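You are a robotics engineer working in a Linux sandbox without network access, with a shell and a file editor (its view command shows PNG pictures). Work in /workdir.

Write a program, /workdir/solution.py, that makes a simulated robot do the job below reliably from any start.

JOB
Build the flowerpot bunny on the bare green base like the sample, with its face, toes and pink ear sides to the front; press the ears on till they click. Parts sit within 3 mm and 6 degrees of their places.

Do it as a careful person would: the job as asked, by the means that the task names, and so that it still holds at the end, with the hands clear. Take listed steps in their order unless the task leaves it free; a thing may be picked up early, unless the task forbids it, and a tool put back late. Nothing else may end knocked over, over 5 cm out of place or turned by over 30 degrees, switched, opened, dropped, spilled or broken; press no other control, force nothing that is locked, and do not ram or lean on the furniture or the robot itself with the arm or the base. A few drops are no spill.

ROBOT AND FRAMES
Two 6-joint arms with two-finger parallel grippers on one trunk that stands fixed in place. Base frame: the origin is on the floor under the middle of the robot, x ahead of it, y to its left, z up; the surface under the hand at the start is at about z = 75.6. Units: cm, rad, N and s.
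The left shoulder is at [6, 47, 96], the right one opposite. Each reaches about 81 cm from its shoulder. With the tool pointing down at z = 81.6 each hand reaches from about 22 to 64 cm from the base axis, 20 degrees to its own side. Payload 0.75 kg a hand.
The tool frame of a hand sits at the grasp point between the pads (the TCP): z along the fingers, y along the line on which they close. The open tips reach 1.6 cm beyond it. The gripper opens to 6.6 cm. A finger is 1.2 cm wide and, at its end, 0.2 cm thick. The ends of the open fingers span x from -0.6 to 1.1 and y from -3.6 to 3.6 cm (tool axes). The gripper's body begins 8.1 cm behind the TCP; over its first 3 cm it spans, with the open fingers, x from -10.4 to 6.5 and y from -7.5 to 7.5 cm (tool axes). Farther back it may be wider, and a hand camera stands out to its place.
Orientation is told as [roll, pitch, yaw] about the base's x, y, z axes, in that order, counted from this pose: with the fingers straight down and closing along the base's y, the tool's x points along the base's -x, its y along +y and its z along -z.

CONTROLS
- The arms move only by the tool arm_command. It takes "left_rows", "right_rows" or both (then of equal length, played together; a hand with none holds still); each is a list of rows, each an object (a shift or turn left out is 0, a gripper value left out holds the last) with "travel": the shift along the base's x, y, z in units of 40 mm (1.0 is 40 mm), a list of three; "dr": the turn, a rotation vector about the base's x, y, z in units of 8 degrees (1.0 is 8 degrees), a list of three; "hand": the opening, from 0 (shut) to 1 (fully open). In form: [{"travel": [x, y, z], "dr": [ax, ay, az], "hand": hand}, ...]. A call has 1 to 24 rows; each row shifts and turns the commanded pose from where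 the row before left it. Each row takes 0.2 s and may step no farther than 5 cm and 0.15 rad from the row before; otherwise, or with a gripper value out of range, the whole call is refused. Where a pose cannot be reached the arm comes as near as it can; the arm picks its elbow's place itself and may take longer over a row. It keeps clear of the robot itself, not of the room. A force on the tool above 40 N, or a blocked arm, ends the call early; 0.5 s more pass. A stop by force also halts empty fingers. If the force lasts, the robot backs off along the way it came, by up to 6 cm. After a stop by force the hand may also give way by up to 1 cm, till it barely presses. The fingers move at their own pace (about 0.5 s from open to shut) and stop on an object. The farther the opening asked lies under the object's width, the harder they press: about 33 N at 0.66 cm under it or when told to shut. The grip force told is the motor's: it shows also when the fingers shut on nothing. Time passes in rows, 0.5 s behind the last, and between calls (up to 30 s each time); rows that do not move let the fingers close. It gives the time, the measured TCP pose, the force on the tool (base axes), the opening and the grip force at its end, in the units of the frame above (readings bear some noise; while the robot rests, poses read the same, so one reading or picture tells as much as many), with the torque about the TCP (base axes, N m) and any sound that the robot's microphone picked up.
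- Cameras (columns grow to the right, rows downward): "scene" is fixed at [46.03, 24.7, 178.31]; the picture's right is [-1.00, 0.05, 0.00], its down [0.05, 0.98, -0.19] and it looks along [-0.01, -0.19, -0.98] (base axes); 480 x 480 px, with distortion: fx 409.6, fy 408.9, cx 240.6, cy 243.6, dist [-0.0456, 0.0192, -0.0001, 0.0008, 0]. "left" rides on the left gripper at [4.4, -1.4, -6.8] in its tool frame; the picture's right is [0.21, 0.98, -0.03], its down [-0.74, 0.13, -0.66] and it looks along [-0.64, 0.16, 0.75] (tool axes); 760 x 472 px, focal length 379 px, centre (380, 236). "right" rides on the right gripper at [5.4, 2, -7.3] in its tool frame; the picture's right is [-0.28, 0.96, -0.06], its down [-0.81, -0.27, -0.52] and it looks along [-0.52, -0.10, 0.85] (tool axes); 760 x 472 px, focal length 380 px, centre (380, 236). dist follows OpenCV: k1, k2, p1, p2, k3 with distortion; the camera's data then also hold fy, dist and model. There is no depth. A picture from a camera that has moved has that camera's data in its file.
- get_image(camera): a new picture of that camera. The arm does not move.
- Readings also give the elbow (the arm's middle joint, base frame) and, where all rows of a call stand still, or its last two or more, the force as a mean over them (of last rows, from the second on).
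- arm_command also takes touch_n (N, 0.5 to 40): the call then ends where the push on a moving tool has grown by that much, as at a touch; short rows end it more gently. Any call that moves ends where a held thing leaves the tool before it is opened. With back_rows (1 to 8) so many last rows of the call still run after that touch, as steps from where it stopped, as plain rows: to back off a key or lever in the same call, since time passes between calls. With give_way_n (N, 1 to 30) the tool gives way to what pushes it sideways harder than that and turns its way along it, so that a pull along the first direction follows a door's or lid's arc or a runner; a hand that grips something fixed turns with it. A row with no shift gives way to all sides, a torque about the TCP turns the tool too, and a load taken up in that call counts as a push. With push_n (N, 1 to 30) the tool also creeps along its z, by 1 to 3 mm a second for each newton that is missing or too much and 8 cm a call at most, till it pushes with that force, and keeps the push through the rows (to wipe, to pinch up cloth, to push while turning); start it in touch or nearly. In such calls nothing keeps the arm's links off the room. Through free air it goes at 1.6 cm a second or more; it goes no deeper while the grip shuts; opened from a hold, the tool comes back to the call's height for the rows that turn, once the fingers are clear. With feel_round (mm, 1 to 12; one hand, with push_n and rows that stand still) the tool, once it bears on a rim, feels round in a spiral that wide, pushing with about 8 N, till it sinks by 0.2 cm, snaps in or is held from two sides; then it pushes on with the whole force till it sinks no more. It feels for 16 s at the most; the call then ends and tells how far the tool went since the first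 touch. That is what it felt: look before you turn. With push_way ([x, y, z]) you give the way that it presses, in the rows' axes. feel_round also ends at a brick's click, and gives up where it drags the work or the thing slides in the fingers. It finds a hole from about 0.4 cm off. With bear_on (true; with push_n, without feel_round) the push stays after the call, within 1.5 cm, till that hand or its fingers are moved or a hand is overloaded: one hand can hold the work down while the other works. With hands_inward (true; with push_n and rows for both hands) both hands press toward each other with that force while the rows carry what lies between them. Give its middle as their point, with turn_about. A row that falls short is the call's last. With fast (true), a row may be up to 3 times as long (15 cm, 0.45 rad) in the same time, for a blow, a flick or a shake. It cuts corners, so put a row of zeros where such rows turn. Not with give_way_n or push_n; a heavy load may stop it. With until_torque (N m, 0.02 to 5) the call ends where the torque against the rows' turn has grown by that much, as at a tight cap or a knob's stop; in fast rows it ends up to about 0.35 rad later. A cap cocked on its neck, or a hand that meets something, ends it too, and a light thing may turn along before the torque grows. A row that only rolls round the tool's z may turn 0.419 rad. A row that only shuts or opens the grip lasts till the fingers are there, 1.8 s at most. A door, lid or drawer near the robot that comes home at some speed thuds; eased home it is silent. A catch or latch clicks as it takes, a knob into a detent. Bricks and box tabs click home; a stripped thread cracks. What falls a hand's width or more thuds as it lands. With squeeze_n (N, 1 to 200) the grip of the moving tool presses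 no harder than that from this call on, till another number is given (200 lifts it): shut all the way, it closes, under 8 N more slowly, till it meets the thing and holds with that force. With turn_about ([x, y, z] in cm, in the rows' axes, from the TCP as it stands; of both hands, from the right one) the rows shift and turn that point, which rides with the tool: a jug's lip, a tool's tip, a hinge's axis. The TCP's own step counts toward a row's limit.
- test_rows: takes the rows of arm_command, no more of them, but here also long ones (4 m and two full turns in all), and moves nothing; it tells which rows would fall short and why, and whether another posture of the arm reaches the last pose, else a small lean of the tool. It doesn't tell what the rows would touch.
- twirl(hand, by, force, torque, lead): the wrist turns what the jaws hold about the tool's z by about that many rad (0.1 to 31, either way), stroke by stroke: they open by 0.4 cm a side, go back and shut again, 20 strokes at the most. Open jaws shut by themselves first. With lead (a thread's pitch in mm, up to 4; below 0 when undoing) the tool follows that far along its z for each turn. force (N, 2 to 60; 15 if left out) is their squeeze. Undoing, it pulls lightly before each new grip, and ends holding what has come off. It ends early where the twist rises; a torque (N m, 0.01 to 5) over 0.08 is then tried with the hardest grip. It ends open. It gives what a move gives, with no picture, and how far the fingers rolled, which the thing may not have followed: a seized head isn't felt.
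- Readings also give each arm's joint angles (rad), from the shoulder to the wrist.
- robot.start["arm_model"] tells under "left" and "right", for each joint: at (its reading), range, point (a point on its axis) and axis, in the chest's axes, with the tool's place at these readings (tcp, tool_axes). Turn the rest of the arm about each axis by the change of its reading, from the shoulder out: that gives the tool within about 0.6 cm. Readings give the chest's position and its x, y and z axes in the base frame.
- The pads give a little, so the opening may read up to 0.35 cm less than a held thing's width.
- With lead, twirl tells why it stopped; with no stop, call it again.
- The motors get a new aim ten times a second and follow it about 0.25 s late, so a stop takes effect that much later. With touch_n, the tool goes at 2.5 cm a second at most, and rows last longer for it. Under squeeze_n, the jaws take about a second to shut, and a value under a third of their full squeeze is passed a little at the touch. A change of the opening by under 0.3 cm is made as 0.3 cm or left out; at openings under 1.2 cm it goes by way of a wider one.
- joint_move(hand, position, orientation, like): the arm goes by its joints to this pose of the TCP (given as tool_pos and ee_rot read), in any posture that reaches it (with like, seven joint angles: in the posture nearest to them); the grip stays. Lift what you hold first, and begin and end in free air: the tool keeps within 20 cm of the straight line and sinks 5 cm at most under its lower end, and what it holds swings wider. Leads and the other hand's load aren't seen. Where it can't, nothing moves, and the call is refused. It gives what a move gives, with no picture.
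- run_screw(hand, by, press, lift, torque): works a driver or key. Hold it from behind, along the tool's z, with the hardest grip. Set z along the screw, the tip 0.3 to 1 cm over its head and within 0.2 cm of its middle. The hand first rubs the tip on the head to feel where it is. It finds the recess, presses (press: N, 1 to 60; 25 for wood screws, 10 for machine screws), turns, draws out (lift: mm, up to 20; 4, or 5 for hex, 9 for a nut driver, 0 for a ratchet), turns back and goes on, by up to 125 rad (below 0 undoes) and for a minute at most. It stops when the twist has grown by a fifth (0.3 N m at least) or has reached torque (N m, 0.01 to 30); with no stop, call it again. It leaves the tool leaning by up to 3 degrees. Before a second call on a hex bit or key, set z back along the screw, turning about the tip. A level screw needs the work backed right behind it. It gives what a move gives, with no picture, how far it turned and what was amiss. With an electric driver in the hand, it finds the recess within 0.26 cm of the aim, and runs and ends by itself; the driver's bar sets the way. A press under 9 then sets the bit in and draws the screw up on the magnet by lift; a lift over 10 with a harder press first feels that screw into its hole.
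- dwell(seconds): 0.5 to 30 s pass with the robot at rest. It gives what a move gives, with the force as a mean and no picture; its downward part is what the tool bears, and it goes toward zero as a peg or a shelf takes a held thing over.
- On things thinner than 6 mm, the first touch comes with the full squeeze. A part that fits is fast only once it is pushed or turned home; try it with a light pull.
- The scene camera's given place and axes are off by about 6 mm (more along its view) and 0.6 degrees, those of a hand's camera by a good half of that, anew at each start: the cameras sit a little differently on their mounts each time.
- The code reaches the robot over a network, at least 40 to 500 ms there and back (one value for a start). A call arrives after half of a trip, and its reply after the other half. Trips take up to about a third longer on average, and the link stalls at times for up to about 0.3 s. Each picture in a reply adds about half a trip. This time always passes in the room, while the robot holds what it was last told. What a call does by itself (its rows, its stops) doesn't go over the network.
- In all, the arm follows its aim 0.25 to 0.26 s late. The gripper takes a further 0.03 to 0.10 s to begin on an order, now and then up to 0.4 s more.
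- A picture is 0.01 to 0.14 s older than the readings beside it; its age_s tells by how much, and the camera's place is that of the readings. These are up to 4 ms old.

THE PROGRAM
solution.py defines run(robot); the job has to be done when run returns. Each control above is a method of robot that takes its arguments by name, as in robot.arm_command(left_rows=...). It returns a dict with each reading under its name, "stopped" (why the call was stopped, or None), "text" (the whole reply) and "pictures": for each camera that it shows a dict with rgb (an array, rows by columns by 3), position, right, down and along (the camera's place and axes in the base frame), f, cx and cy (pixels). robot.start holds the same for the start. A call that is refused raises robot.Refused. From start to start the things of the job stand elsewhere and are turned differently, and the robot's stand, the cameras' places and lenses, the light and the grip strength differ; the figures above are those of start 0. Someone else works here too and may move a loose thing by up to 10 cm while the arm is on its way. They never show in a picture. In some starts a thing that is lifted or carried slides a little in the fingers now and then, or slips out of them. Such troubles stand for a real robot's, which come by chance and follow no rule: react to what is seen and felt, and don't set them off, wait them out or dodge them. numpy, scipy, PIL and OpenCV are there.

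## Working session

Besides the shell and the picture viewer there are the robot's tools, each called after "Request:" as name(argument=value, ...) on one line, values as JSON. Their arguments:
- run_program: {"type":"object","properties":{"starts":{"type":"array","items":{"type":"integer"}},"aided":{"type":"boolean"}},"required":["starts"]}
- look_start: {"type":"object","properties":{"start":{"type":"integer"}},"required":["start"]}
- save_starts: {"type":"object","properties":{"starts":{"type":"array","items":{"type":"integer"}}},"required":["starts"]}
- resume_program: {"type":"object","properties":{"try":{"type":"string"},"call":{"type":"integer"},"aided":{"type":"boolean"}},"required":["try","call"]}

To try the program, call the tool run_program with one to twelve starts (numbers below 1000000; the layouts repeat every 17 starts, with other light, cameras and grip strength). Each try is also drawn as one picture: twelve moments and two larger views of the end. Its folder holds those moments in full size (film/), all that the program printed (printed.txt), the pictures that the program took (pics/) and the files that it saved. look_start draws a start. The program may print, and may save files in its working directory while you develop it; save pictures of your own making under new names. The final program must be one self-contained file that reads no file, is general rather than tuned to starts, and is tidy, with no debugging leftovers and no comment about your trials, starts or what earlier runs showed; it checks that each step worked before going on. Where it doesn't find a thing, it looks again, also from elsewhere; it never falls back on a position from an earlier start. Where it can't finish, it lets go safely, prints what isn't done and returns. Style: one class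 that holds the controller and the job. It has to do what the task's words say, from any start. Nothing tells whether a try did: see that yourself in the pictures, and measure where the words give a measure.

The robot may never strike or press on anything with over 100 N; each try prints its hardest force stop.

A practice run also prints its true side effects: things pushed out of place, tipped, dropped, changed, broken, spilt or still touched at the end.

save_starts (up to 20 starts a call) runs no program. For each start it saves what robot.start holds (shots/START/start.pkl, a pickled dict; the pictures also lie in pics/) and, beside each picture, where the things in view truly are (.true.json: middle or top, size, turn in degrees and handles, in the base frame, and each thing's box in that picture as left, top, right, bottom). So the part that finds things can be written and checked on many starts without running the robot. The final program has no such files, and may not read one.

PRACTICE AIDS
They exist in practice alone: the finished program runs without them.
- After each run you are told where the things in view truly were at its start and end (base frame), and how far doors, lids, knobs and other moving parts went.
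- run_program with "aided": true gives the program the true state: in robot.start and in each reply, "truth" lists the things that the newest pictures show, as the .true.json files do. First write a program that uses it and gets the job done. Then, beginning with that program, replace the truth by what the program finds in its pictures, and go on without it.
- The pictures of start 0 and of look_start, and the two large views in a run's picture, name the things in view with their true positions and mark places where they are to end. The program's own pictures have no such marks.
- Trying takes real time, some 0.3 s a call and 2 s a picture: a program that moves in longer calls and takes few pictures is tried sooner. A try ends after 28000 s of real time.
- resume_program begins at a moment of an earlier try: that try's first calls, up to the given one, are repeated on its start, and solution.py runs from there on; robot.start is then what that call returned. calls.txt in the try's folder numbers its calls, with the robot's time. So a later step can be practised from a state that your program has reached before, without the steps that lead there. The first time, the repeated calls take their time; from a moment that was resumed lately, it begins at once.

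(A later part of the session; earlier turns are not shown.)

Request:
run_program(starts=[119,122,125,126,127,129], aided=true)

```text
start 119: the program ran to its end; ended at 1193 s after 575 calls; force stops 0; side effects: none; picture: runs/022_start119/film.png
truly, at the start (base frame, cm): green plaster base middle [48.6, 1.1, 80.1], turned -101.0 degrees; wooden bunny paw middle [42.0, 29.0, 76.3], turned 95.0 degrees; wooden bunny paw middle [31.8, -24.7, 76.3], turned -180.0 degrees; flowered clay pot middle [36.8, -0.1, 78.0], turned -89.0 degrees; blue pleated ruff middle [54.7, 17.4, 76.0], turned 77.0 degrees; wooden bunny head middle [43.1, 19.7, 77.8], turned -172.0 degrees; wooden carrot ornament middle [47.2, -11.0, 76.2], turned 110.0 degrees; wooden bunny ear middle [39.2, -6.8, 79.8], turned -100.0 degrees; wooden bunny ear middle [37.0, -10.1, 79.8], turned 121.0 degrees; drying peg holder middle [38.1, -10.7, 76.6], turned -92.0 degrees; sample flowerpot bunny middle [44.6, -31.5, 84.9], turned -89.0 degrees; wooden gift tag middle [60.6, -7.3, 75.7], turned -2.0 degrees; rubber stamp middle [54.5, -27.9, 76.9], turned -90.0 degrees
truly, at the end (base frame, cm): green plaster base middle [48.7, 1.1, 80.1], turned -99.0 degrees; wooden bunny paw middle [45.2, 0.1, 77.8], turned -99.0 degrees; wooden bunny paw middle [45.6, 3.1, 77.8], turned -99.0 degrees; flowered clay pot middle [31.8, -10.4, 78.0], turned 96.0 degrees; blue pleated ruff middle [54.7, 17.4, 76.0], turned 77.0 degrees; wooden bunny head middle [43.1, 19.7, 77.8], turned -172.0 degrees; wooden carrot ornament middle [47.3, -2.9, 79.1], turned -149.0 degrees; wooden bunny ear middle [34.8, -14.5, 76.0], turned -6.0 degrees; wooden bunny ear middle [29.4, -23.9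, 76.0], turned -123.0 degrees; sample flowerpot bunny middle [44.6, -31.5, 84.9], turned -89.0 degrees; rubber stamp middle [54.5, -27.9, 76.9], turned -90.0 degrees; soap pump plunger middle [78.7, -32.5, 93.6], slid to -0.0 (shut 0.0, open 1.2); wooden plaque middle [65.8, -34.6, 75.9], turned -79.0 degrees; soap pump middle [79.6, -32.8, 84.5], turned -112.0 degrees; ink pad middle [61.9, -17.4, 76.4], turned -120.0 degrees; measuring cup middle [73.0, -30.1, 77.8], turned -97.0 degrees
truly, parts that move: soap pump plunger slides from 0 (shut) to 12 (open) mm: -0 at the start, -0 to -0 on the way, -0 at the end; ink pad lid turns from 0 (shut) to 180 (open) degrees: 180 at the start, 180 to 180 on the way, 180 at the end
Setback: the right arm was held up: stopped in row 12 (right hand): the held thing left the tool; the commanded pose is now the measured one
Setback: no loose pot is in sight
Setback: no loose pot is in sight
Setback: no loose pot is in sight
Setback: no loose pot is in sight
wall 1113 cpu 208

start 122: the program ran to its end; ended at 1103 s after 573 calls; force stops 0; side effects: none; picture: runs/022_start122/film.png
truly, at the start (base frame, cm): green plaster base middle [46.1, -5.3, 81.4], turned -79.0 degrees; wooden bunny paw middle [41.8, -16.6, 77.3], turned 36.0 degrees; wooden bunny paw middle [58.1, 21.1, 77.3], turned -42.0 degrees; flowered clay pot middle [42.7, 13.3, 79.2], turned -62.0 degrees; blue pleated ruff middle [45.9, 23.8, 77.1], turned -148.0 degrees; wooden bunny head middle [52.7, 4.6, 79.0], turned -47.0 degrees; wooden carrot ornament middle [49.8, -17.0, 77.3], turned -88.0 degrees; wooden bunny ear middle [35.0, -8.6, 81.1], turned 45.0 degrees; wooden bunny ear middle [35.0, -16.9, 81.1],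 turned -64.0 degrees; drying peg holder middle [35.1, -14.3, 77.8], turned -97.0 degrees; sample flowerpot bunny middle [45.8, -36.5, 86.4], turned -94.0 degrees; ink pad middle [60.4, -21.9, 77.4], turned -85.0 degrees; rubber stamp middle [56.3, -33.3, 77.8], turned -93.0 degrees; wooden gift tag middle [60.8, -11.8, 76.8], turned -2.0 degrees; ink pad lid middle [67.6, -21.2, 76.9], turned to 180.0 degrees (shut 0.0, open 180.0)
truly, at the end (base frame, cm): green plaster base middle [46.4, -5.1, 81.4], turned -78.0 degrees; wooden bunny paw middle [43.3, -7.3, 78.9], turned -78.0 degrees; wooden bunny paw middle [42.7, -4.3, 78.9], turned -78.0 degrees; flowered clay pot middle [47.6, -4.9, 80.8], turned -151.0 degrees; blue pleated ruff middle [47.6, -4.8, 83.8], turned -39.0 degrees; wooden bunny head middle [47.6, -4.8, 86.6], turned -79.0 degrees; wooden carrot ornament middle [46.6, -9.5, 80.3], turned -169.0 degrees; wooden bunny ear middle [47.4, -3.8, 91.1], turned -80.0 degrees; wooden bunny ear middle [47.8, -5.9, 91.1], turned -78.0 degrees; sample flowerpot bunny middle [45.8, -36.5, 86.4], turned -94.0 degrees; rubber stamp middle [56.3, -33.3, 77.8], turned -93.0 degrees; soap pump plunger middle [79.1, -37.0, 94.7], slid to -0.0 (shut 0.0, open 1.2); wooden plaque middle [65.0, -40.0, 77.0], turned -94.0 degrees; ink pad middle [60.4, -21.9, 77.4], turned -85.0 degrees; soap pump middle [79.9, -37.3, 85.5], turned -112.0 degrees; measuring cup middle [73.3, -34.6, 78.8], turned -97.0 degrees
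truly, parts that move: ink pad lid turns from 0 (shut) to 180 (open) degrees: 180 at the start, 180 to 180 on the way, 180 at the end; soap pump plunger slides from 0 (shut) to 12 (open) mm: -0 at the start, -0 to -0 on the way, -0 at the end
Setback: something is in the right hand's way
wall 1220 cpu 165

start 125: the program ran to its end; ended at 732 s after 394 calls; force stops 0; side effects: none; picture: runs/022_start125/film.png
truly, at the start (base frame, cm): green plaster base middle [44.7, -12.1, 79.9], turned 11.0 degrees; wooden bunny paw middle [40.0, -23.9, 75.8], turned -103.0 degrees; wooden bunny paw middle [54.9, 9.6, 75.8], turned 155.0 degrees; flowered clay pot middle [39.2, 5.7, 77.7], turned 62.0 degrees; blue pleated ruff middle [47.8, 10.9, 75.5], turned 179.0 degrees; wooden bunny head middle [47.3, 3.5, 77.5], turned -126.0 degrees; wooden carrot ornament middle [47.5, -25.4, 75.8], turned 11.0 degrees; wooden bunny ear middle [33.2, -20.1, 79.6], turned -17.0 degrees; wooden bunny ear middle [34.2, -25.3, 79.6], turned -101.0 degrees; drying peg holder middle [34.4, -24.2, 76.2], turned -92.0 degrees; sample flowerpot bunny middle [41.3, -44.2, 85.0], turned -97.0 degrees; wooden gift tag middle [56.6, -16.4, 75.2], turned 18.0 degrees; ink pad middle [55.9, -31.6, 75.9], turned -102.0 degrees; rubber stamp middle [52.2, -42.6, 76.4], turned -108.0 degrees
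truly, at the end (base frame, cm): green plaster base middle [44.7, -11.8, 79.9], turned 8.0 degrees; wooden bunny paw middle [46.8, -15.1, 77.4], turned 8.0 degrees; flowered clay pot middle [44.5, -10.6, 79.3], turned -50.0 degrees; blue pleated ruff middle [44.5, -10.6, 82.4], turned -141.0 degrees; wooden bunny head middle [44.5, -10.6, 85.2], turned 10.0 degrees; wooden carrot ornament middle [49.2, -12.0, 78.8], turned -171.0 degrees; wooden bunny ear middle [45.5, -10.4, 89.8], turned 9.0 degrees; wooden bunny ear middle [43.4, -10.8, 89.8], turned 11.0 degrees; sample flowerpot bunny middle [41.3, -44.2, 85.0], turned -97.0 degrees; rubber stamp middle [52.2, -42.6, 76.4], turned -108.0 degrees; soap pump plunger middle [74.3, -48.0, 93.1], slid to -0.0 (shut 0.0, open 1.2); ink pad middle [55.9, -31.6, 75.9], turned -102.0 degrees; soap pump middle [75.2, -48.4, 84.0], turned -117.0 degrees; drying peg holder middle [34.4, -24.2, 76.2], turned -92.0 degrees; wooden plaque middle [60.0, -49.8, 75.5], turned -99.0 degrees; ink pad lid middle [63.5, -33.2, 75.4], turned to 180.0 degrees (shut 0.0, open 180.0)
truly, parts that move: soap pump plunger slides from 0 (shut) to 12 (open) mm: -0 at the start, -0 to -0 on the way, -0 at the end; ink pad lid turns from 0 (shut) to 180 (open) degrees: 180 at the start, 180 to 180 on the way, 180 at the end
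wall 872 cpu 101

start 126: the program ran to its end; ended at 842 s after 527 calls; force stops 0; side effects: none; picture: runs/022_start126/film.png
truly, at the start (base frame, cm): green plaster base middle [53.9, -12.9, 79.9], turned -103.0 degrees; wooden bunny paw middle [40.4, -25.0, 75.9], turned -171.0 degrees; wooden bunny paw middle [43.3, 8.9, 75.9], turned 149.0 degrees; flowered clay pot middle [44.6, -0.1, 77.7], turned -125.0 degrees; blue pleated ruff middle [49.6, 11.3, 75.6], turned 96.0 degrees; wooden bunny head middle [60.7, -4.9, 77.6], turned -70.0 degrees; wooden carrot ornament middle [43.4, -17.9, 75.9], turned 166.0 degrees; wooden bunny ear middle [45.8, -27.7, 79.6], turned -177.0 degrees; wooden bunny ear middle [47.1, -31.0, 79.6], turned -45.0 degrees; drying peg holder middle [45.9, -30.5, 76.3], turned -92.0 degrees; sample flowerpot bunny middle [48.2, -47.6, 84.9], turned -99.0 degrees; ink pad middle [60.2, -32.9, 76.1], turned -120.0 degrees; rubber stamp middle [59.5, -47.2, 76.6], turned -63.0 degrees; wooden gift tag middle [67.1, -23.9, 75.4], turned -2.0 degrees; ink pad lid middle [66.9, -36.8, 75.5], turned to 180.0 degrees (shut 0.0, open 180.0)
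truly, at the end (base frame, cm): green plaster base middle [54.0, -13.0, 79.9], turned -101.0 degrees; wooden bunny paw middle [50.3, -13.9, 77.5], turned -102.0 degrees; wooden bunny paw middle [50.9, -10.8, 77.5], turned -102.0 degrees; flowered clay pot middle [55.2, -13.3, 79.3], turned -73.0 degrees; blue pleated ruff middle [55.2, -13.3, 82.3], turned 22.0 degrees; wooden bunny head middle [55.2, -13.3, 85.1], turned -102.0 degrees; wooden carrot ornament middle [52.4, -17.1, 78.8], turned -177.0 degrees; wooden bunny ear middle [55.4, -12.3, 89.5], turned -102.0 degrees; wooden bunny ear middle [55.0, -14.3, 89.5], turned -102.0 degrees; sample flowerpot bunny middle [48.2, -47.6, 84.9], turned -99.0 degrees; drying peg holder middle [45.9, -30.4, 76.3], turned -92.0 degrees; rubber stamp middle [59.5, -47.2, 76.6], turned -63.0 degrees; ink pad middle [60.2, -32.9, 76.1], turned -120.0 degrees; ink pad lid middle [66.9, -36.8, 75.5], turned to 180.0 degrees (shut 0.0, open 180.0); wooden gift tag middle [67.1, -23.9, 75.4], turned -2.0 degrees; wooden plaque middle [69.3, -51.1, 75.6], turned -97.0 degrees
truly, parts that move: ink pad lid turns from 0 (shut) to 180 (open) degrees: 180 at the start, 180 to 180 on the way, 180 at the end; soap pump plunger slides from 0 (shut) to 12 (open) mm: -0 at the start, -0 to -0 on the way, -0 at the end; top drawer unit drawer slides from 0 (shut) to 455 (open) mm: 0 at the start, 0 to 0 on the way, 0 at the end
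Setback: the right arm was held up: stopped in row 5 (right hand): the held thing left the tool; the commanded pose is now the measured one
FOUND pot 0.46 [42.7 -2.  77.9] [-0.01  0.    1.  ]
wall 960 cpu 114

start 127: the program ran to its end; ended at 1117 s after 566 calls; force stops 0; side effects: none; picture: runs/022_start127/film.png
truly, at the start (base frame, cm): green plaster base middle [46.2, 5.1, 80.9], turned -87.0 degrees; wooden bunny paw middle [32.0, 30.6, 76.9], turned -70.0 degrees; wooden bunny paw middle [44.4, -8.0, 76.9], turned -129.0 degrees; flowered clay pot middle [42.4, 15.1, 78.7], turned -13.0 degrees; blue pleated ruff middle [35.0, 2.1, 76.7], turned -52.0 degrees; wooden bunny head middle [35.0, 10.4, 78.5], turned 127.0 degrees; wooden carrot ornament middle [33.1, -8.8, 76.9], turned 13.0 degrees; wooden bunny ear middle [38.3, -9.5, 80.6], turned -16.0 degrees; wooden bunny ear middle [39.0, -13.9, 80.6], turned -123.0 degrees; drying peg holder middle [39.9, -13.2, 77.3], turned -82.0 degrees; sample flowerpot bunny middle [49.4, -28.3, 85.7], turned -85.0 degrees; wooden gift tag middle [57.8, 0.9, 76.4], turned -24.0 degrees; rubber stamp middle [59.8, -23.4, 77.6], turned -119.0 degrees
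truly, at the end (base frame, cm): green plaster base middle [46.4, 5.0, 80.9], turned -87.0 degrees; wooden bunny paw middle [43.0, 3.3, 78.5], turned -87.0 degrees; wooden bunny paw middle [42.9, 6.3, 78.5], turned -87.0 degrees; flowered clay pot middle [47.5, 5.0, 80.2], turned 81.0 degrees; blue pleated ruff middle [47.5, 5.1, 83.2], turned 42.0 degrees; wooden bunny head middle [47.5, 5.1, 85.9], turned -87.0 degrees; wooden carrot ornament middle [45.8, 0.8, 79.8], turned 93.0 degrees; wooden bunny ear middle [47.6, 4.1, 90.3], turned -86.0 degrees; wooden bunny ear middle [47.5, 6.1, 90.3], turned -86.0 degrees; sample flowerpot bunny middle [49.2, -28.4, 85.7], turned -85.0 degrees; rubber stamp middle [59.8, -23.4, 77.6], turned -119.0 degrees; drying peg holder middle [39.9, -13.2, 77.3], turned -82.0 degrees; wooden plaque middle [71.2, -28.2, 76.6], turned 98.0 degrees
truly, parts that move: soap pump plunger slides from 0 (shut) to 12 (open) mm: -0 at the start, -0 to -0 on the way, -0 at the end; ink pad lid turns from 0 (shut) to 180 (open) degrees: 180 at the start, 180 to 180 on the way, 180 at the end; top drawer unit drawer slides from 0 (shut) to 455 (open) mm: 0 at the start, 0 to 0 on the way, 0 at the end
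Setback: something is in the right hand's way
Setback: the right arm cannot reach straight on
wall 1313 cpu 118

start 129: the program ran to its end; ended at 1785 s after 852 calls; force stops 0; side effects: none; picture: runs/022_start129/film.png
truly, at the start (base frame, cm): green plaster base middle [44.1, -14.0, 81.0], turned -174.0 degrees; wooden bunny paw middle [28.8, 9.5, 76.9], turned -143.0 degrees; wooden bunny paw middle [42.2, 22.5, 76.9], turned 39.0 degrees; flowered clay pot middle [43.9, 13.2, 78.8], turned 16.0 degrees; blue pleated ruff middle [33.9, 11.9, 76.7], turned 27.0 degrees; wooden bunny head middle [40.0, 0.1, 78.6], turned -129.0 degrees; wooden carrot ornament middle [33.4, -0.5, 76.9], turned -29.0 degrees; wooden bunny ear middle [33.1, -9.7, 80.7], turned -175.0 degrees; wooden bunny ear middle [35.2, -16.1, 80.7], turned -114.0 degrees; drying peg holder middle [34.2, -15.3, 77.3], turned -86.0 degrees; soap pump middle [60.5, 0.8, 77.7], turned 89.0 degrees; sample flowerpot bunny middle [43.4, -38.3, 86.0], turned -91.0 degrees; wooden gift tag middle [55.4, -13.3, 76.4], turned 2.0 degrees; ink pad middle [54.8, -23.8, 77.0], turned -93.0 degrees
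truly, at the end (base frame, cm): green plaster base middle [44.2, -14.1, 81.0], turned -172.0 degrees; wooden bunny paw middle [42.2, -10.8, 78.5], turned -172.0 degrees; wooden bunny paw middle [45.3, -10.4, 78.5], turned -172.0 degrees; flowered clay pot middle [44.5, -15.3, 80.4], turned 54.0 degrees; blue pleated ruff middle [44.4, -15.2, 83.4], turned 49.0 degrees; wooden bunny head middle [44.4, -15.3, 86.2], turned -175.0 degrees; wooden carrot ornament middle [39.8, -13.9, 79.9], turned 67.0 degrees; wooden bunny ear middle [29.4, -9.9, 77.5], turned 1.0 degrees; wooden bunny ear middle [43.4, -15.4, 90.7], turned -175.0 degrees; sample flowerpot bunny middle [43.4, -38.3, 86.0], turned -91.0 degrees; rubber stamp middle [53.3, -34.2, 77.6], turned -89.0 degrees; soap pump plunger middle [75.3, -37.2, 94.3], slid to -0.0 (shut 0.0, open 1.2); wooden plaque middle [61.4, -41.2, 76.6], turned -90.0 degrees; soap pump middle [76.1, -37.4, 85.1], turned -108.0 degrees; ink pad middle [54.8, -23.8, 77.0], turned -93.0 degrees; measuring cup middle [69.3, -35.2, 78.4], turned -93.0 degrees
truly, parts that move: soap pump plunger slides from 0 (shut) to 12 (open) mm: -0 at the start, -0 to -0 on the way, -0 at the end; ink pad lid turns from 0 (shut) to 180 (open) degrees: 180 at the start, 180 to 180 on the way, 180 at the end
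Setback: no loose ear is in sight
Setback: no loose ear is in sight
Setback: no loose ear is in sight
Setback: no loose ear is in sight
Setback: no loose ear is in sight
wall 1704 cpu 297
```

```bash
cd /workdir; ls; ls src dev runs | head -150; wc -l src/*.py
```

```text
dev
pics
runs
shots
solution.py
src
start0
v
dev:
all_find.sh
anchored.pkl
cal_102.pkl
cal_103.pkl
cal_104.pkl
cal_105.pkl
cal_107.pkl
cal_108.pkl
cal_109.pkl
cal_110.pkl
cal_111.pkl
cal_112.pkl
cal_113.pkl
cal_114.pkl
cal_13.pkl
cal_4.pkl
e1.py
e2.py
env.py
flex.py
heldtruth.py
kba.py
kba6.pkl
kfit.py
lib0.py
lib1.py
meas.py
mk.py
old16.py
optsurvey.py
replay.py
scales.pkl
score.py
see.py
sf1.py
sf2.py
sf_finger.py
sfm.py
sfm4.pkl
sfm6.pkl
shapefit.py
src_016
src_020
sub.py
supports.py
sysid.py
t1.py
t2.py
t3.py
t4.py
t5.py
t_cal.py
t_find.py
t_plan.py
tail.py
u.py
wrap.py
x1.py
x2.py
yaws.py

runs:
002_start8
003_start0
004_start0
006_start16
007_start1
007_start7
008_start1
008_start7
009_start3
010_start3
011_start16
012_start16
013_start16
014_start13
014_start4
015_start102
015_start103
015_start104
015_start105
015_start107
015_start108
015_start109
015_start110
015_start111
015_start112
015_start113
015_start114
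016_start104
016_start105
016_start110
017_start104
017_start105
017_start110
017_start113
018_start104
018_start105
018_start110
019_start113
020_start104
020_start105
020_start110
020_start113
021_start119
021_start120
021_start121
021_start122
021_start123
021_start124
022_start119
022_start122
022_start125
022_start126
022_start127
022_start129

src:
a_geometry.py
c_calibration.py
d_models.py
e_vision.py
f_grips.py
m_motion.py
n_seeing.py
o_survey.py
p_planning.py
r_job.py
  143 src/a_geometry.py
  133 src/c_calibration.py
  100 src/d_models.py
  227 src/e_vision.py
   51 src/f_grips.py
  124 src/m_motion.py
  105 src/n_seeing.py
  276 src/o_survey.py
  157 src/p_planning.py
  346 src/r_job.py
 1662 total
```

```bash
cd /workdir; cat src/d_models.py src/f_grips.py src/m_motion.py
```

```text
# ---------------------------------------------------------------- shapes of the things
# A thing is a set of convex pieces. Its origin lies under its middle and its front faces -y.

WHITE, GREEN, BLUE, ORANGE = (235, 228, 215), (140, 185, 100), (155, 185, 225), (230, 130, 50)
WOOD, PINE, PINK, DARK, HOLE = (200, 155, 95), (230, 200, 135), (220, 140, 160), (35, 30, 28), (45, 28, 24)
FOLIAGE = (90, 140, 60)  # takes up room but has no fixed outline


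def circle(corners):
    return about(Z, np.arange(corners) * 2 * np.pi / corners)[:, :2, 0]


SQUARE, ROUND = grid([-1, 1], [-1, 1]), circle(40)


def loft(rings, at=(0, 0, 0), section=ROUND):
    """Corner points of a stack of rings, each given as (height, radius) or (height, x radius, y radius)."""
    return np.vstack([np.c_[section * ring[1:], np.full(len(section), ring[0])] for ring in rings]) + at


def bead(radii, pose):
    return carry(pose, loft([(np.cos(a), np.sin(a)) for a in np.linspace(0.15, np.pi - 0.15, 8)])[::2] * radii)


def spot(radius, at):
    return loft([(-1 / 200, radius), (1 / 200, radius)], at)


def plate(outline, front, back):
    """Corner points of an upright plate whose outline is given as (height, half width)."""
    return np.array([(side * half, y, z) for z, half in outline for side in (-1, 1) for y in (front, back)])


def mirrored(colour, points):
    return [(colour, points), (colour, points * [-1, 1, 1])]


def oval(power):
    return np.sign(ROUND) * abs(ROUND) ** power


def on_face(swing, rise, depth=2.485):
    return shift(1.9 * Z) @ about(Z, swing) @ about(X, -rise) @ shift(-depth * Y)


PIECES = {
    "base": [(GREEN, loft([(0, 5.49), (1.45 - 1 / 20, 5.49), (1.45, 5.49 - 1 / 20)])),
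             (WOOD, loft([(1.45, 0.371), (9.07, 0.371), (9.234, 0.23)], (0, 1.145, 0))),
             *mirrored(WOOD, loft([(1.45, 0.255, 0.745), (2.00, 0.255, 0.745), (2.17, 0.21, 0.69)],
                                  (1.523, -3.425, 0), SQUARE)),
             ((35, 50, 25), spot(0.40, (4.20, -0.74, 1.45)))],
    "paw": [(WHITE, loft([(0, 1.11, 1.62), (1.03, 1.11, 1.62), (1.28, 1.03, 1.50), (1.406, 0.89, 1.33)],
                         section=oval(0.85))),
            (PINK, spot(0.492, (0, 0.294, 1.406))), (PINK, spot(0.195, (0, -0.852, 1.406))),
            *mirrored(PINK, spot(0.195, (0.479, -0.611, 1.406)))],
    "pot": [(WHITE, loft([(0, 2.76), (1.08, 2.76)])), (WHITE, loft([(1.08, 2.60), (4.951, 1.90)])),
            (HOLE, spot(0.42, (0, 0, 4.951)))],
    "ruff": [(BLUE, np.r_[loft([(0.157, 2.384), (0.728, 2.384)], section=circle(84)), loft([(0, 1.75), (0.87, 1.75)])]),
             (HOLE, spot(0.50, (0, 0, 0.87)))],
    "head": [(WHITE, loft([(z, np.sqrt(2.478 ** 2 - (z - 1.897) ** 2)) for z in np.linspace(0, 3.80, 16)])),
             *mirrored(WOOD, loft([(3.80, 0.185), (4.46, 0.185), (4.565, 0.11)], (1.00, 0, 0))),
             *mirrored(DARK, bead((0.21, 0.05, 0.24), on_face(0.379, 0.245))),
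             *mirrored(PINK, bead((0.36, 0.05, 0.264), on_face(0.659, -0.115))),
             (PINK, bead((0.34, 0.194, 0.19), on_face(0, -0.033)))],
    "ear": [(WHITE, plate([(0, 0.50), (1, 0.675), (2, 0.80), (3, 0.865), (4, 0.785), (4.55, 0.664), (5.19, 0.42),
                           (5.56, 0.06)], -0.459, 0.459)),
            (PINK, plate([(1.06, 0.30), (2, 0.43), (3, 0.50), (4, 0.426), (4.60, 0.25), (4.83, 0.09)],
                         -0.459 - 1 / 50, -0.459))],
    "carrot": [(ORANGE, loft([(0, 0.255), (0.20, 0.36), (2, 0.36)])),
               (ORANGE, loft([(0.55, 1 / 4), (2.46, 0.645), (3.58, 0.755), (4.34, 0.735), (4.63, 0.455)])),
               (FOLIAGE, loft([(4.63, 0.25), (5.7, 0.7), (6.09, 0.55)], section=circle(8)))],
    "holder": [(PINE, loft([(0, 6.20, 1.91), (1.53, 6.20, 1.91)], section=SQUARE))],
    "plinth": [(WOOD, loft([(0, 5.70), (2.05, 5.70)], section=SQUARE))],
}
FLOOR, DOWEL = 1.46, np.array([0, 1.145, 0])
SEATS = [("paw", (1.523, -3.425, FLOOR)), ("paw", (-1.523, -3.425, FLOOR)), ("carrot", (4.2, -0.74, 0.46)),
         ("pot", DOWEL + FLOOR * Z), ("ruff", DOWEL + 6.41 * Z), ("head", DOWEL + 7.26 * Z),
         ("ear", DOWEL + (1, 0, 11.08)), ("ear", DOWEL + (-1, 0, 11.08))]
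PIECES["sample"] = PIECES["plinth"] + [(colour, points + at + 2.15 * Z) for kind, at in [("base", 0), *SEATS]
                                       for colour, points in PIECES[kind][:2]]
FINGER = np.array([(-0.18, 0.01, 1.66), (0.81, 0.01, 1.66), (-0.18, 0.2, 1.66), (0.81, 0.2, 1.66),
                   (-2.557, 0.657, -5), (1.857, 0.657, -5), (-2.67, 2.55, -5), (2.14, 3.142, -5)])
PIECES["jaws"] = [(DARK, (FINGER + 3.3 * Y) * [1, side, 1]) for side in (1, -1)]
# The paint that tells front from back: its colour, the way it faces, spots that bear it and plain spots beside them.
MARKS = {"head": (DARK, -Y, on_face([0.38, -0.38], 0.245)[:, :3, 3], on_face([0.1, -0.1], 0.3)[:, :3, 3]),
         "ear": (PINK, -Y, grid([0], [-0.48], [1.6, 4.2]), grid([0], [-0.48], [0.5, 5.15])),
         "paw": (PINK, Z, grid([0.479, -0.479], [-0.611], [1.42]), grid([0.45, -0.45], [0.95], [1.42]))}

# The ways in which a thing can lie, as turns from upright; the usual way comes first.
RESTS = {"base": [0 * X], "sample": [0 * X], "holder": [0 * X], "ruff": [0 * X], "carrot": [1.48 * X],
         "paw": [0 * X, np.pi * Y, np.pi / 2 * Y, -np.pi / 2 * Y], "pot": [0 * X, np.pi * X, 1.79 * X],
         "ear": [0 * X, np.pi / 2 * X, -np.pi / 2 * X, np.pi / 2 * Y, -np.pi / 2 * Y],
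         "head": [0 * X, *[angle * np.r_[way, 0] for angle in (1.2, 1.8, 2.4) for way in circle(8)]]}
# How many turns about its own axis leave a thing's outline much the same.
LOOKALIKES = {"base": 24, "sample": 12, "holder": 1, "ruff": 3, "carrot": 1, "paw": 2, "pot": 1, "ear": 2, "head": 16}

# The turns, in degrees, under which a thing that lies in its usual way is looked for.
YAWS = {"base": [0], "sample": range(0, 360, 30), "holder": range(0, 180, 10), "ruff": [0], "pot": [0], "head": [0],
        "carrot": range(0, 360, 15), "paw": range(0, 180, 45), "ear": range(0, 180, 30)}


# ---------------------------------------------------------------- grips and the room that a hand needs
# A ball is (x, y, z, radius, the gap that it likes to keep).

def finger_balls():
    depth, across = grid([0.1, 0.45, 0.85, 1.35, 2, 2.8, 3.8, 5, 6.4, 7.6], [0, 0.5, 1]).T
    radius = 0.1 + 0.16 * depth
    x = (1 - across) * (-0.1 - 0.25 * depth) + across * (0.73 + 0.07 * depth)
    return np.c_[x, 0.1 + 0.26 * depth, 1.66 - depth, radius, 0.1 + 0.17 * depth]


FINGER_BALLS = finger_balls()
PALM_BALLS = np.vstack([grid([-1.8, 1.1], np.linspace(-6, 6, 7), [-8.4], [2.0], [1.5]),
                        grid([-0.7], [0], [-12, -15, -18, -21], [3.7], [1.5]),
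                        grid([-5.5, -8, -10.2], [-0.8, 0.8], [-11.3], [2.5], [1.5]),
                        grid([3.5, 5.5], [0], [-10], [1.6], [1.5])])
PINCH = np.array([0.31, 0, 1.16])
# Where each kind may be pinched: (y, z, turn of the closing line from y in degrees, width, drawback).
PINCHES = {"paw": [(0, 0.9, 90, 2.22, 0), (0, 0.9, 0, 3.24, 0.3)], "ear": [(0, 3.2, 0, 0.92, 0), (0, 3.2, 90, 1.73, 1.5)],
           "carrot": [(0.1, 3.5, 90, 1.5, 0), (0.2, 0.8, 90, 0.72, 1.5)],
           **{kind: [(0, z, way, width, 0) for way in range(0, 180, 15)]
              for kind, z, width in (("pot", 3.0, 4.6), ("ruff", 0.8, 4.72), ("head", 1.9, 4.95))}}
ROUND_KINDS = ("pot", "ruff", "carrot")


def hand_balls(arm, width):
    camera = np.r_[carry(nudge(arm.bracket, arm.error[6:12]), -0.9 * Z), 1.6, 1.5]
    finger = FINGER_BALLS + [0, width / 2, 0, 0, 0]
    return np.vstack([finger, finger * [1, -1, 1, 1, 1], PALM_BALLS, camera])


def grips_for(kind, scale):
    """Tool poses in the frame of a thing, with the width and the drawback of each."""
    leans = about(Y, np.radians(np.arange(0, 360, 10)))
    poses = [shift([0, y * scale, z * scale]) @ about(Z, np.radians(way + flip)) @ leans @ shift(-PINCH)
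             for y, z, way, _, _ in PINCHES[kind] for flip in (0, 180)]
    *_, widths, drawbacks = np.repeat(PINCHES[kind], 2 * len(leans), 0).T
    return np.vstack(poses), widths * scale, drawbacks


def strain(q):
    """How badly a posture suits fine work: nearly stretched or folded, the wrist straight or at its stops."""
    ease = np.maximum(0, np.maximum([-1.2, -0.6, 1.1, -2.2, 0.65, -2.5] - q, q - [1.15, 0.9, 2.0, 2.2, 1.7, 2.5]))
    return np.where((ease < [0.25, 0.25, 0.5, 0.5, 0.35, 0.35]).all(-1), 6 * (ease ** 2).sum(-1), np.inf)


def crowding(gaps, wishes):
    """The cost of the tightest of some gaps, given the gap that each ball likes to keep."""
    tightness = np.maximum(0, (wishes - gaps) / (wishes + 0.1)).max(-1)
    return np.where(tightness < 1, 2 * tightness ** 2, 100 * tightness)

TABLE_GUESS = 75.6
AREA = (22, -58), (74, 52)
OPEN = 6.6
TRUNK_FRONT = 14
CLUTTER = 5  # the height up to which unknown things may lie on the table
REGRIP = 1.5
# How far above its seat a part passes the top of its peg, and how far above it the two begin to fit closely.
ENTRIES = {"paw": (0.72, 0.72), "carrot": (1.04, 1.04), "pot": (7.77, 3.2), "ruff": (2.76, 2.76), "head": (1.95, 1.95),
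           "ear": (0.75, 0.75)}
CLOUD = 0.5 * np.vstack([np.eye(3), -np.eye(3)])
HAND_SPINE = np.array([(0, 0, -2), (0, 5, -8), (0, -5, -8), (3, 0, -8), (-8, 0, -11), (0, 0, -14), (0, 0, -20)])
SIZE_SPREAD = 0.04
VIEW_NOISE = np.array([0.03, 0.03, 0.03, 1e-3, 1e-3, 1e-3, 0.25])
SURE = 0.38  # the share of its outline that the pictures have to bear out for a part to count as found
SLACK = 0.12  # how far the two arms may disagree about a place
# Ever wider searches for a thing: the doubt about its pose, the reaches in pixels and the handicap.
SEARCHES = ((0.5, (4, 3), 0), (1, (16, 6, 3), 0.025), (3.5, (45, 16, 6, 3), 0.06))
REST = np.array([0.2, -0.1, 1.6, 0.0, 1.3, 0.0])
SURVEY = np.array([
    [0.3, 0.1, 1.4, -0.3, 1.5, -1.1], [0.3, 0.3, 1.2, -0.3, 1.8, -0.4], [0.5, 0.3, 1.3, -0.1, 1.1, -2.5],
    [1.0, 0.5, 1.1, -0.9, 1.6, -2.3], [0.9, 0.5, 1.0, 0.0, 0.9, -1.9], [1.2, 0.2, 1.5, -0.7, 0.9, -1.9],
    [0.8, 0.3, 1.3, 0.7, 1.3, 0.7], [0.8, 0.4, 1.1, 0.4, 1.6, 1.0], [0.8, 0.3, 1.3, 0.6, 0.9, 1.6],
    [0.8, 0.0, 1.6, 0.2, 1.3, 2.0], [0.2, -0.2, 1.9, 0.7, 1.0, 2.2], [0.4, 0.1, 1.4, 0.2, 1.9, 0.6]])


class Setback(Exception):
    """A step did not come out as planned."""


class BunnyBuilder:
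    def __init__(self, robot):
        self.robot = robot
        self.reply = robot.start
        self.random = np.random.default_rng(0)
        self.things, self.scale, self.table, self.clicks = [], 1.0, TABLE_GUESS, 0
        self.arms = []
        for name, side in SIDES.items():
            model, picture = robot.start["arm_model"][name], robot.start["pictures"][name]
            tool = frame(model["tool_axes"], np.add(model["tcp"], robot.start["chest position"]))
            plain = Record(side=side, root=shift(SHOULDER * [1, side, 1]))
            self.arms.append(Record(
                **vars(plain), plain=plain, name=name, bracket=inverse(tool) @ camera_pose(picture),
                error=np.zeros(ERRORS), heading=np.zeros(6), aim=None, landings=0, load=None,
                balance=np.ones(3, np.float32)))
        self.take_in(robot.start)

    # ------------------------------------------------------------ driving the arms

    def take_in(self, reply):
        """Notes a reply; the finer tool position sharpens the coarse joint readings."""
        self.reply = reply
        self.clicks += any(sound in str(reply.get("heard")) for sound in ("click", "snap"))
        for arm in self.arms:
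            q = np.array(reply[arm.name + "_joint angles"])[JOINTS]
            miss = reply[arm.name + "_tool_pos"] - tool_at(arm.plain, q)[:3, 3]
            arm.q = q + np.linalg.pinv(jacobian(arm, q)[:3]) @ miss + arm.error[:6]
            arm.tool = tool_at(arm, arm.q)
            arm.width = reply[arm.name + "_grip_width"]

    def follow(self, arm, path, brace=0, **options):
        """Drives through a list of true joint angles, leading each joint by its sag, its stiction and a brace."""
        if not arm.landings:
            arm.aim = shift(0.4 * Z) @ tool_at(arm.plain, arm.q - arm.error[:6])
            arm.landings = 1
        rows = []
        for before, q in zip([arm.q, *path], path):
            arm.heading = np.where(abs(q - before) > 7e-4, np.sign(q - before), arm.heading)
            aim = tool_at(arm.plain, q - arm.error[:6] + lead(arm, q, arm.heading) + brace)
            step = step_between(arm.aim, aim)
            count = int(max(norm(step[:3]) / 4.9, norm(step[3:]) / 0.148)) + 1
            rows += [{"travel": (step[:3] / count / 4).tolist(), "dr": np.degrees(step[3:] / count / 8).tolist()}] * count
            arm.aim = aim
        for first in range(0, len(rows), 24):
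            self.take_in(self.robot.arm_command(**{arm.name + "_rows": rows[first:first + 24]}, **options))
            trouble = self.reply["stopped"] or next((v for k, v in self.reply.items() if "out of reach" in k), None)
            if trouble:
                arm.landings = 0
                raise Setback(f"the {arm.name} arm was held up: {trouble}")

    def land(self, arm):
        """Corrects the belief about the commanded pose, which a stop resets, from where the arm rests in free air."""
        implied = tool_at(arm.plain, arm.q - arm.error[:6] + lead(arm, arm.q, arm.heading))
        arm.aim = nudge(arm.aim, step_between(arm.aim, implied) / min(arm.landings, 5))
        arm.landings += 1

    def glide(self, arm, goal, stride=1.5, **options):
        """Moves the tool straight to a pose."""
        step = step_between(arm.tool, goal)
        count = int(max(norm(step[:3]) / stride, norm(step[3:]) / 0.08)) + 1
        path = joints_for(arm, nudge(arm.tool, np.outer(np.arange(1, count + 1) / count, step)))
        if path[:, 2].min() < 0.3 or abs(np.diff([arm.q, *path], axis=0)).max() > 1:
            raise Setback(f"the {arm.name} arm cannot reach straight on")
        self.follow(arm, [*path, path[-1]][:2 * count - 1], **options)

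    def creep(self, arm, goal, tolerance=0.12, point=PINCH):
        """Glides to a pose in free air, a few times if need be, learning the joints' sag, till a tool point is there."""
        for attempt in range(4):
            self.glide(arm, goal)
            miss = norm((carry(arm.tool, point) - carry(goal, point)) * [1, 1, 0.5])
            if miss > 0.4 and attempt:
                raise Setback(f"something is in the {arm.name} hand's way")
            self.land(arm)
            if miss < tolerance * (1 + attempt / 4):
                break
        print('  creep', attempt + 1, miss.round(2))  # DEV

    def wiggle(self, arm, goal, height, radius):
        """Lowers the tool from a height onto a pose in a widening spiral, so that a part finds its peg or hole."""
        share = np.linspace(0, 1, 21)
        offsets = carry(about(Z, 5 * np.pi * share + self.random.uniform(0, 2 * np.pi)), radius * X)
        offsets *= np.r_[0.3 + 0.7 * share[:-1], 0][:, None]
        self.follow(arm, list(joints_for(arm, shift(offsets + np.outer(height * (1 - share ** 0.6), Z)) @ goal)))

    def press(self, arm, tool, point, force):
        """Bears straight down with a point of the tool, through the give of the joints."""
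        q = joints_for(arm, shift(-0.2 * Z) @ tool)
        heights = carry(tool_at(arm, q + 1e-5 * np.eye(7, 6)), point)[:, 2]
        self.follow(arm, [q, q], force * (heights[6] - heights[:6]) / 1e-5 / STIFFNESS)
        print('  PRESS', force, step_between(tool, arm.tool).round(3), self.reply[arm.name + '_contact_force'])  # DEV

    def set_fingers(self, arm, width, **options):
        rows = [{"hand": float(np.clip(width / OPEN, 0, 1))}, {}]
        self.take_in(self.robot.arm_command(**{arm.name + "_rows": rows}, **options))
```

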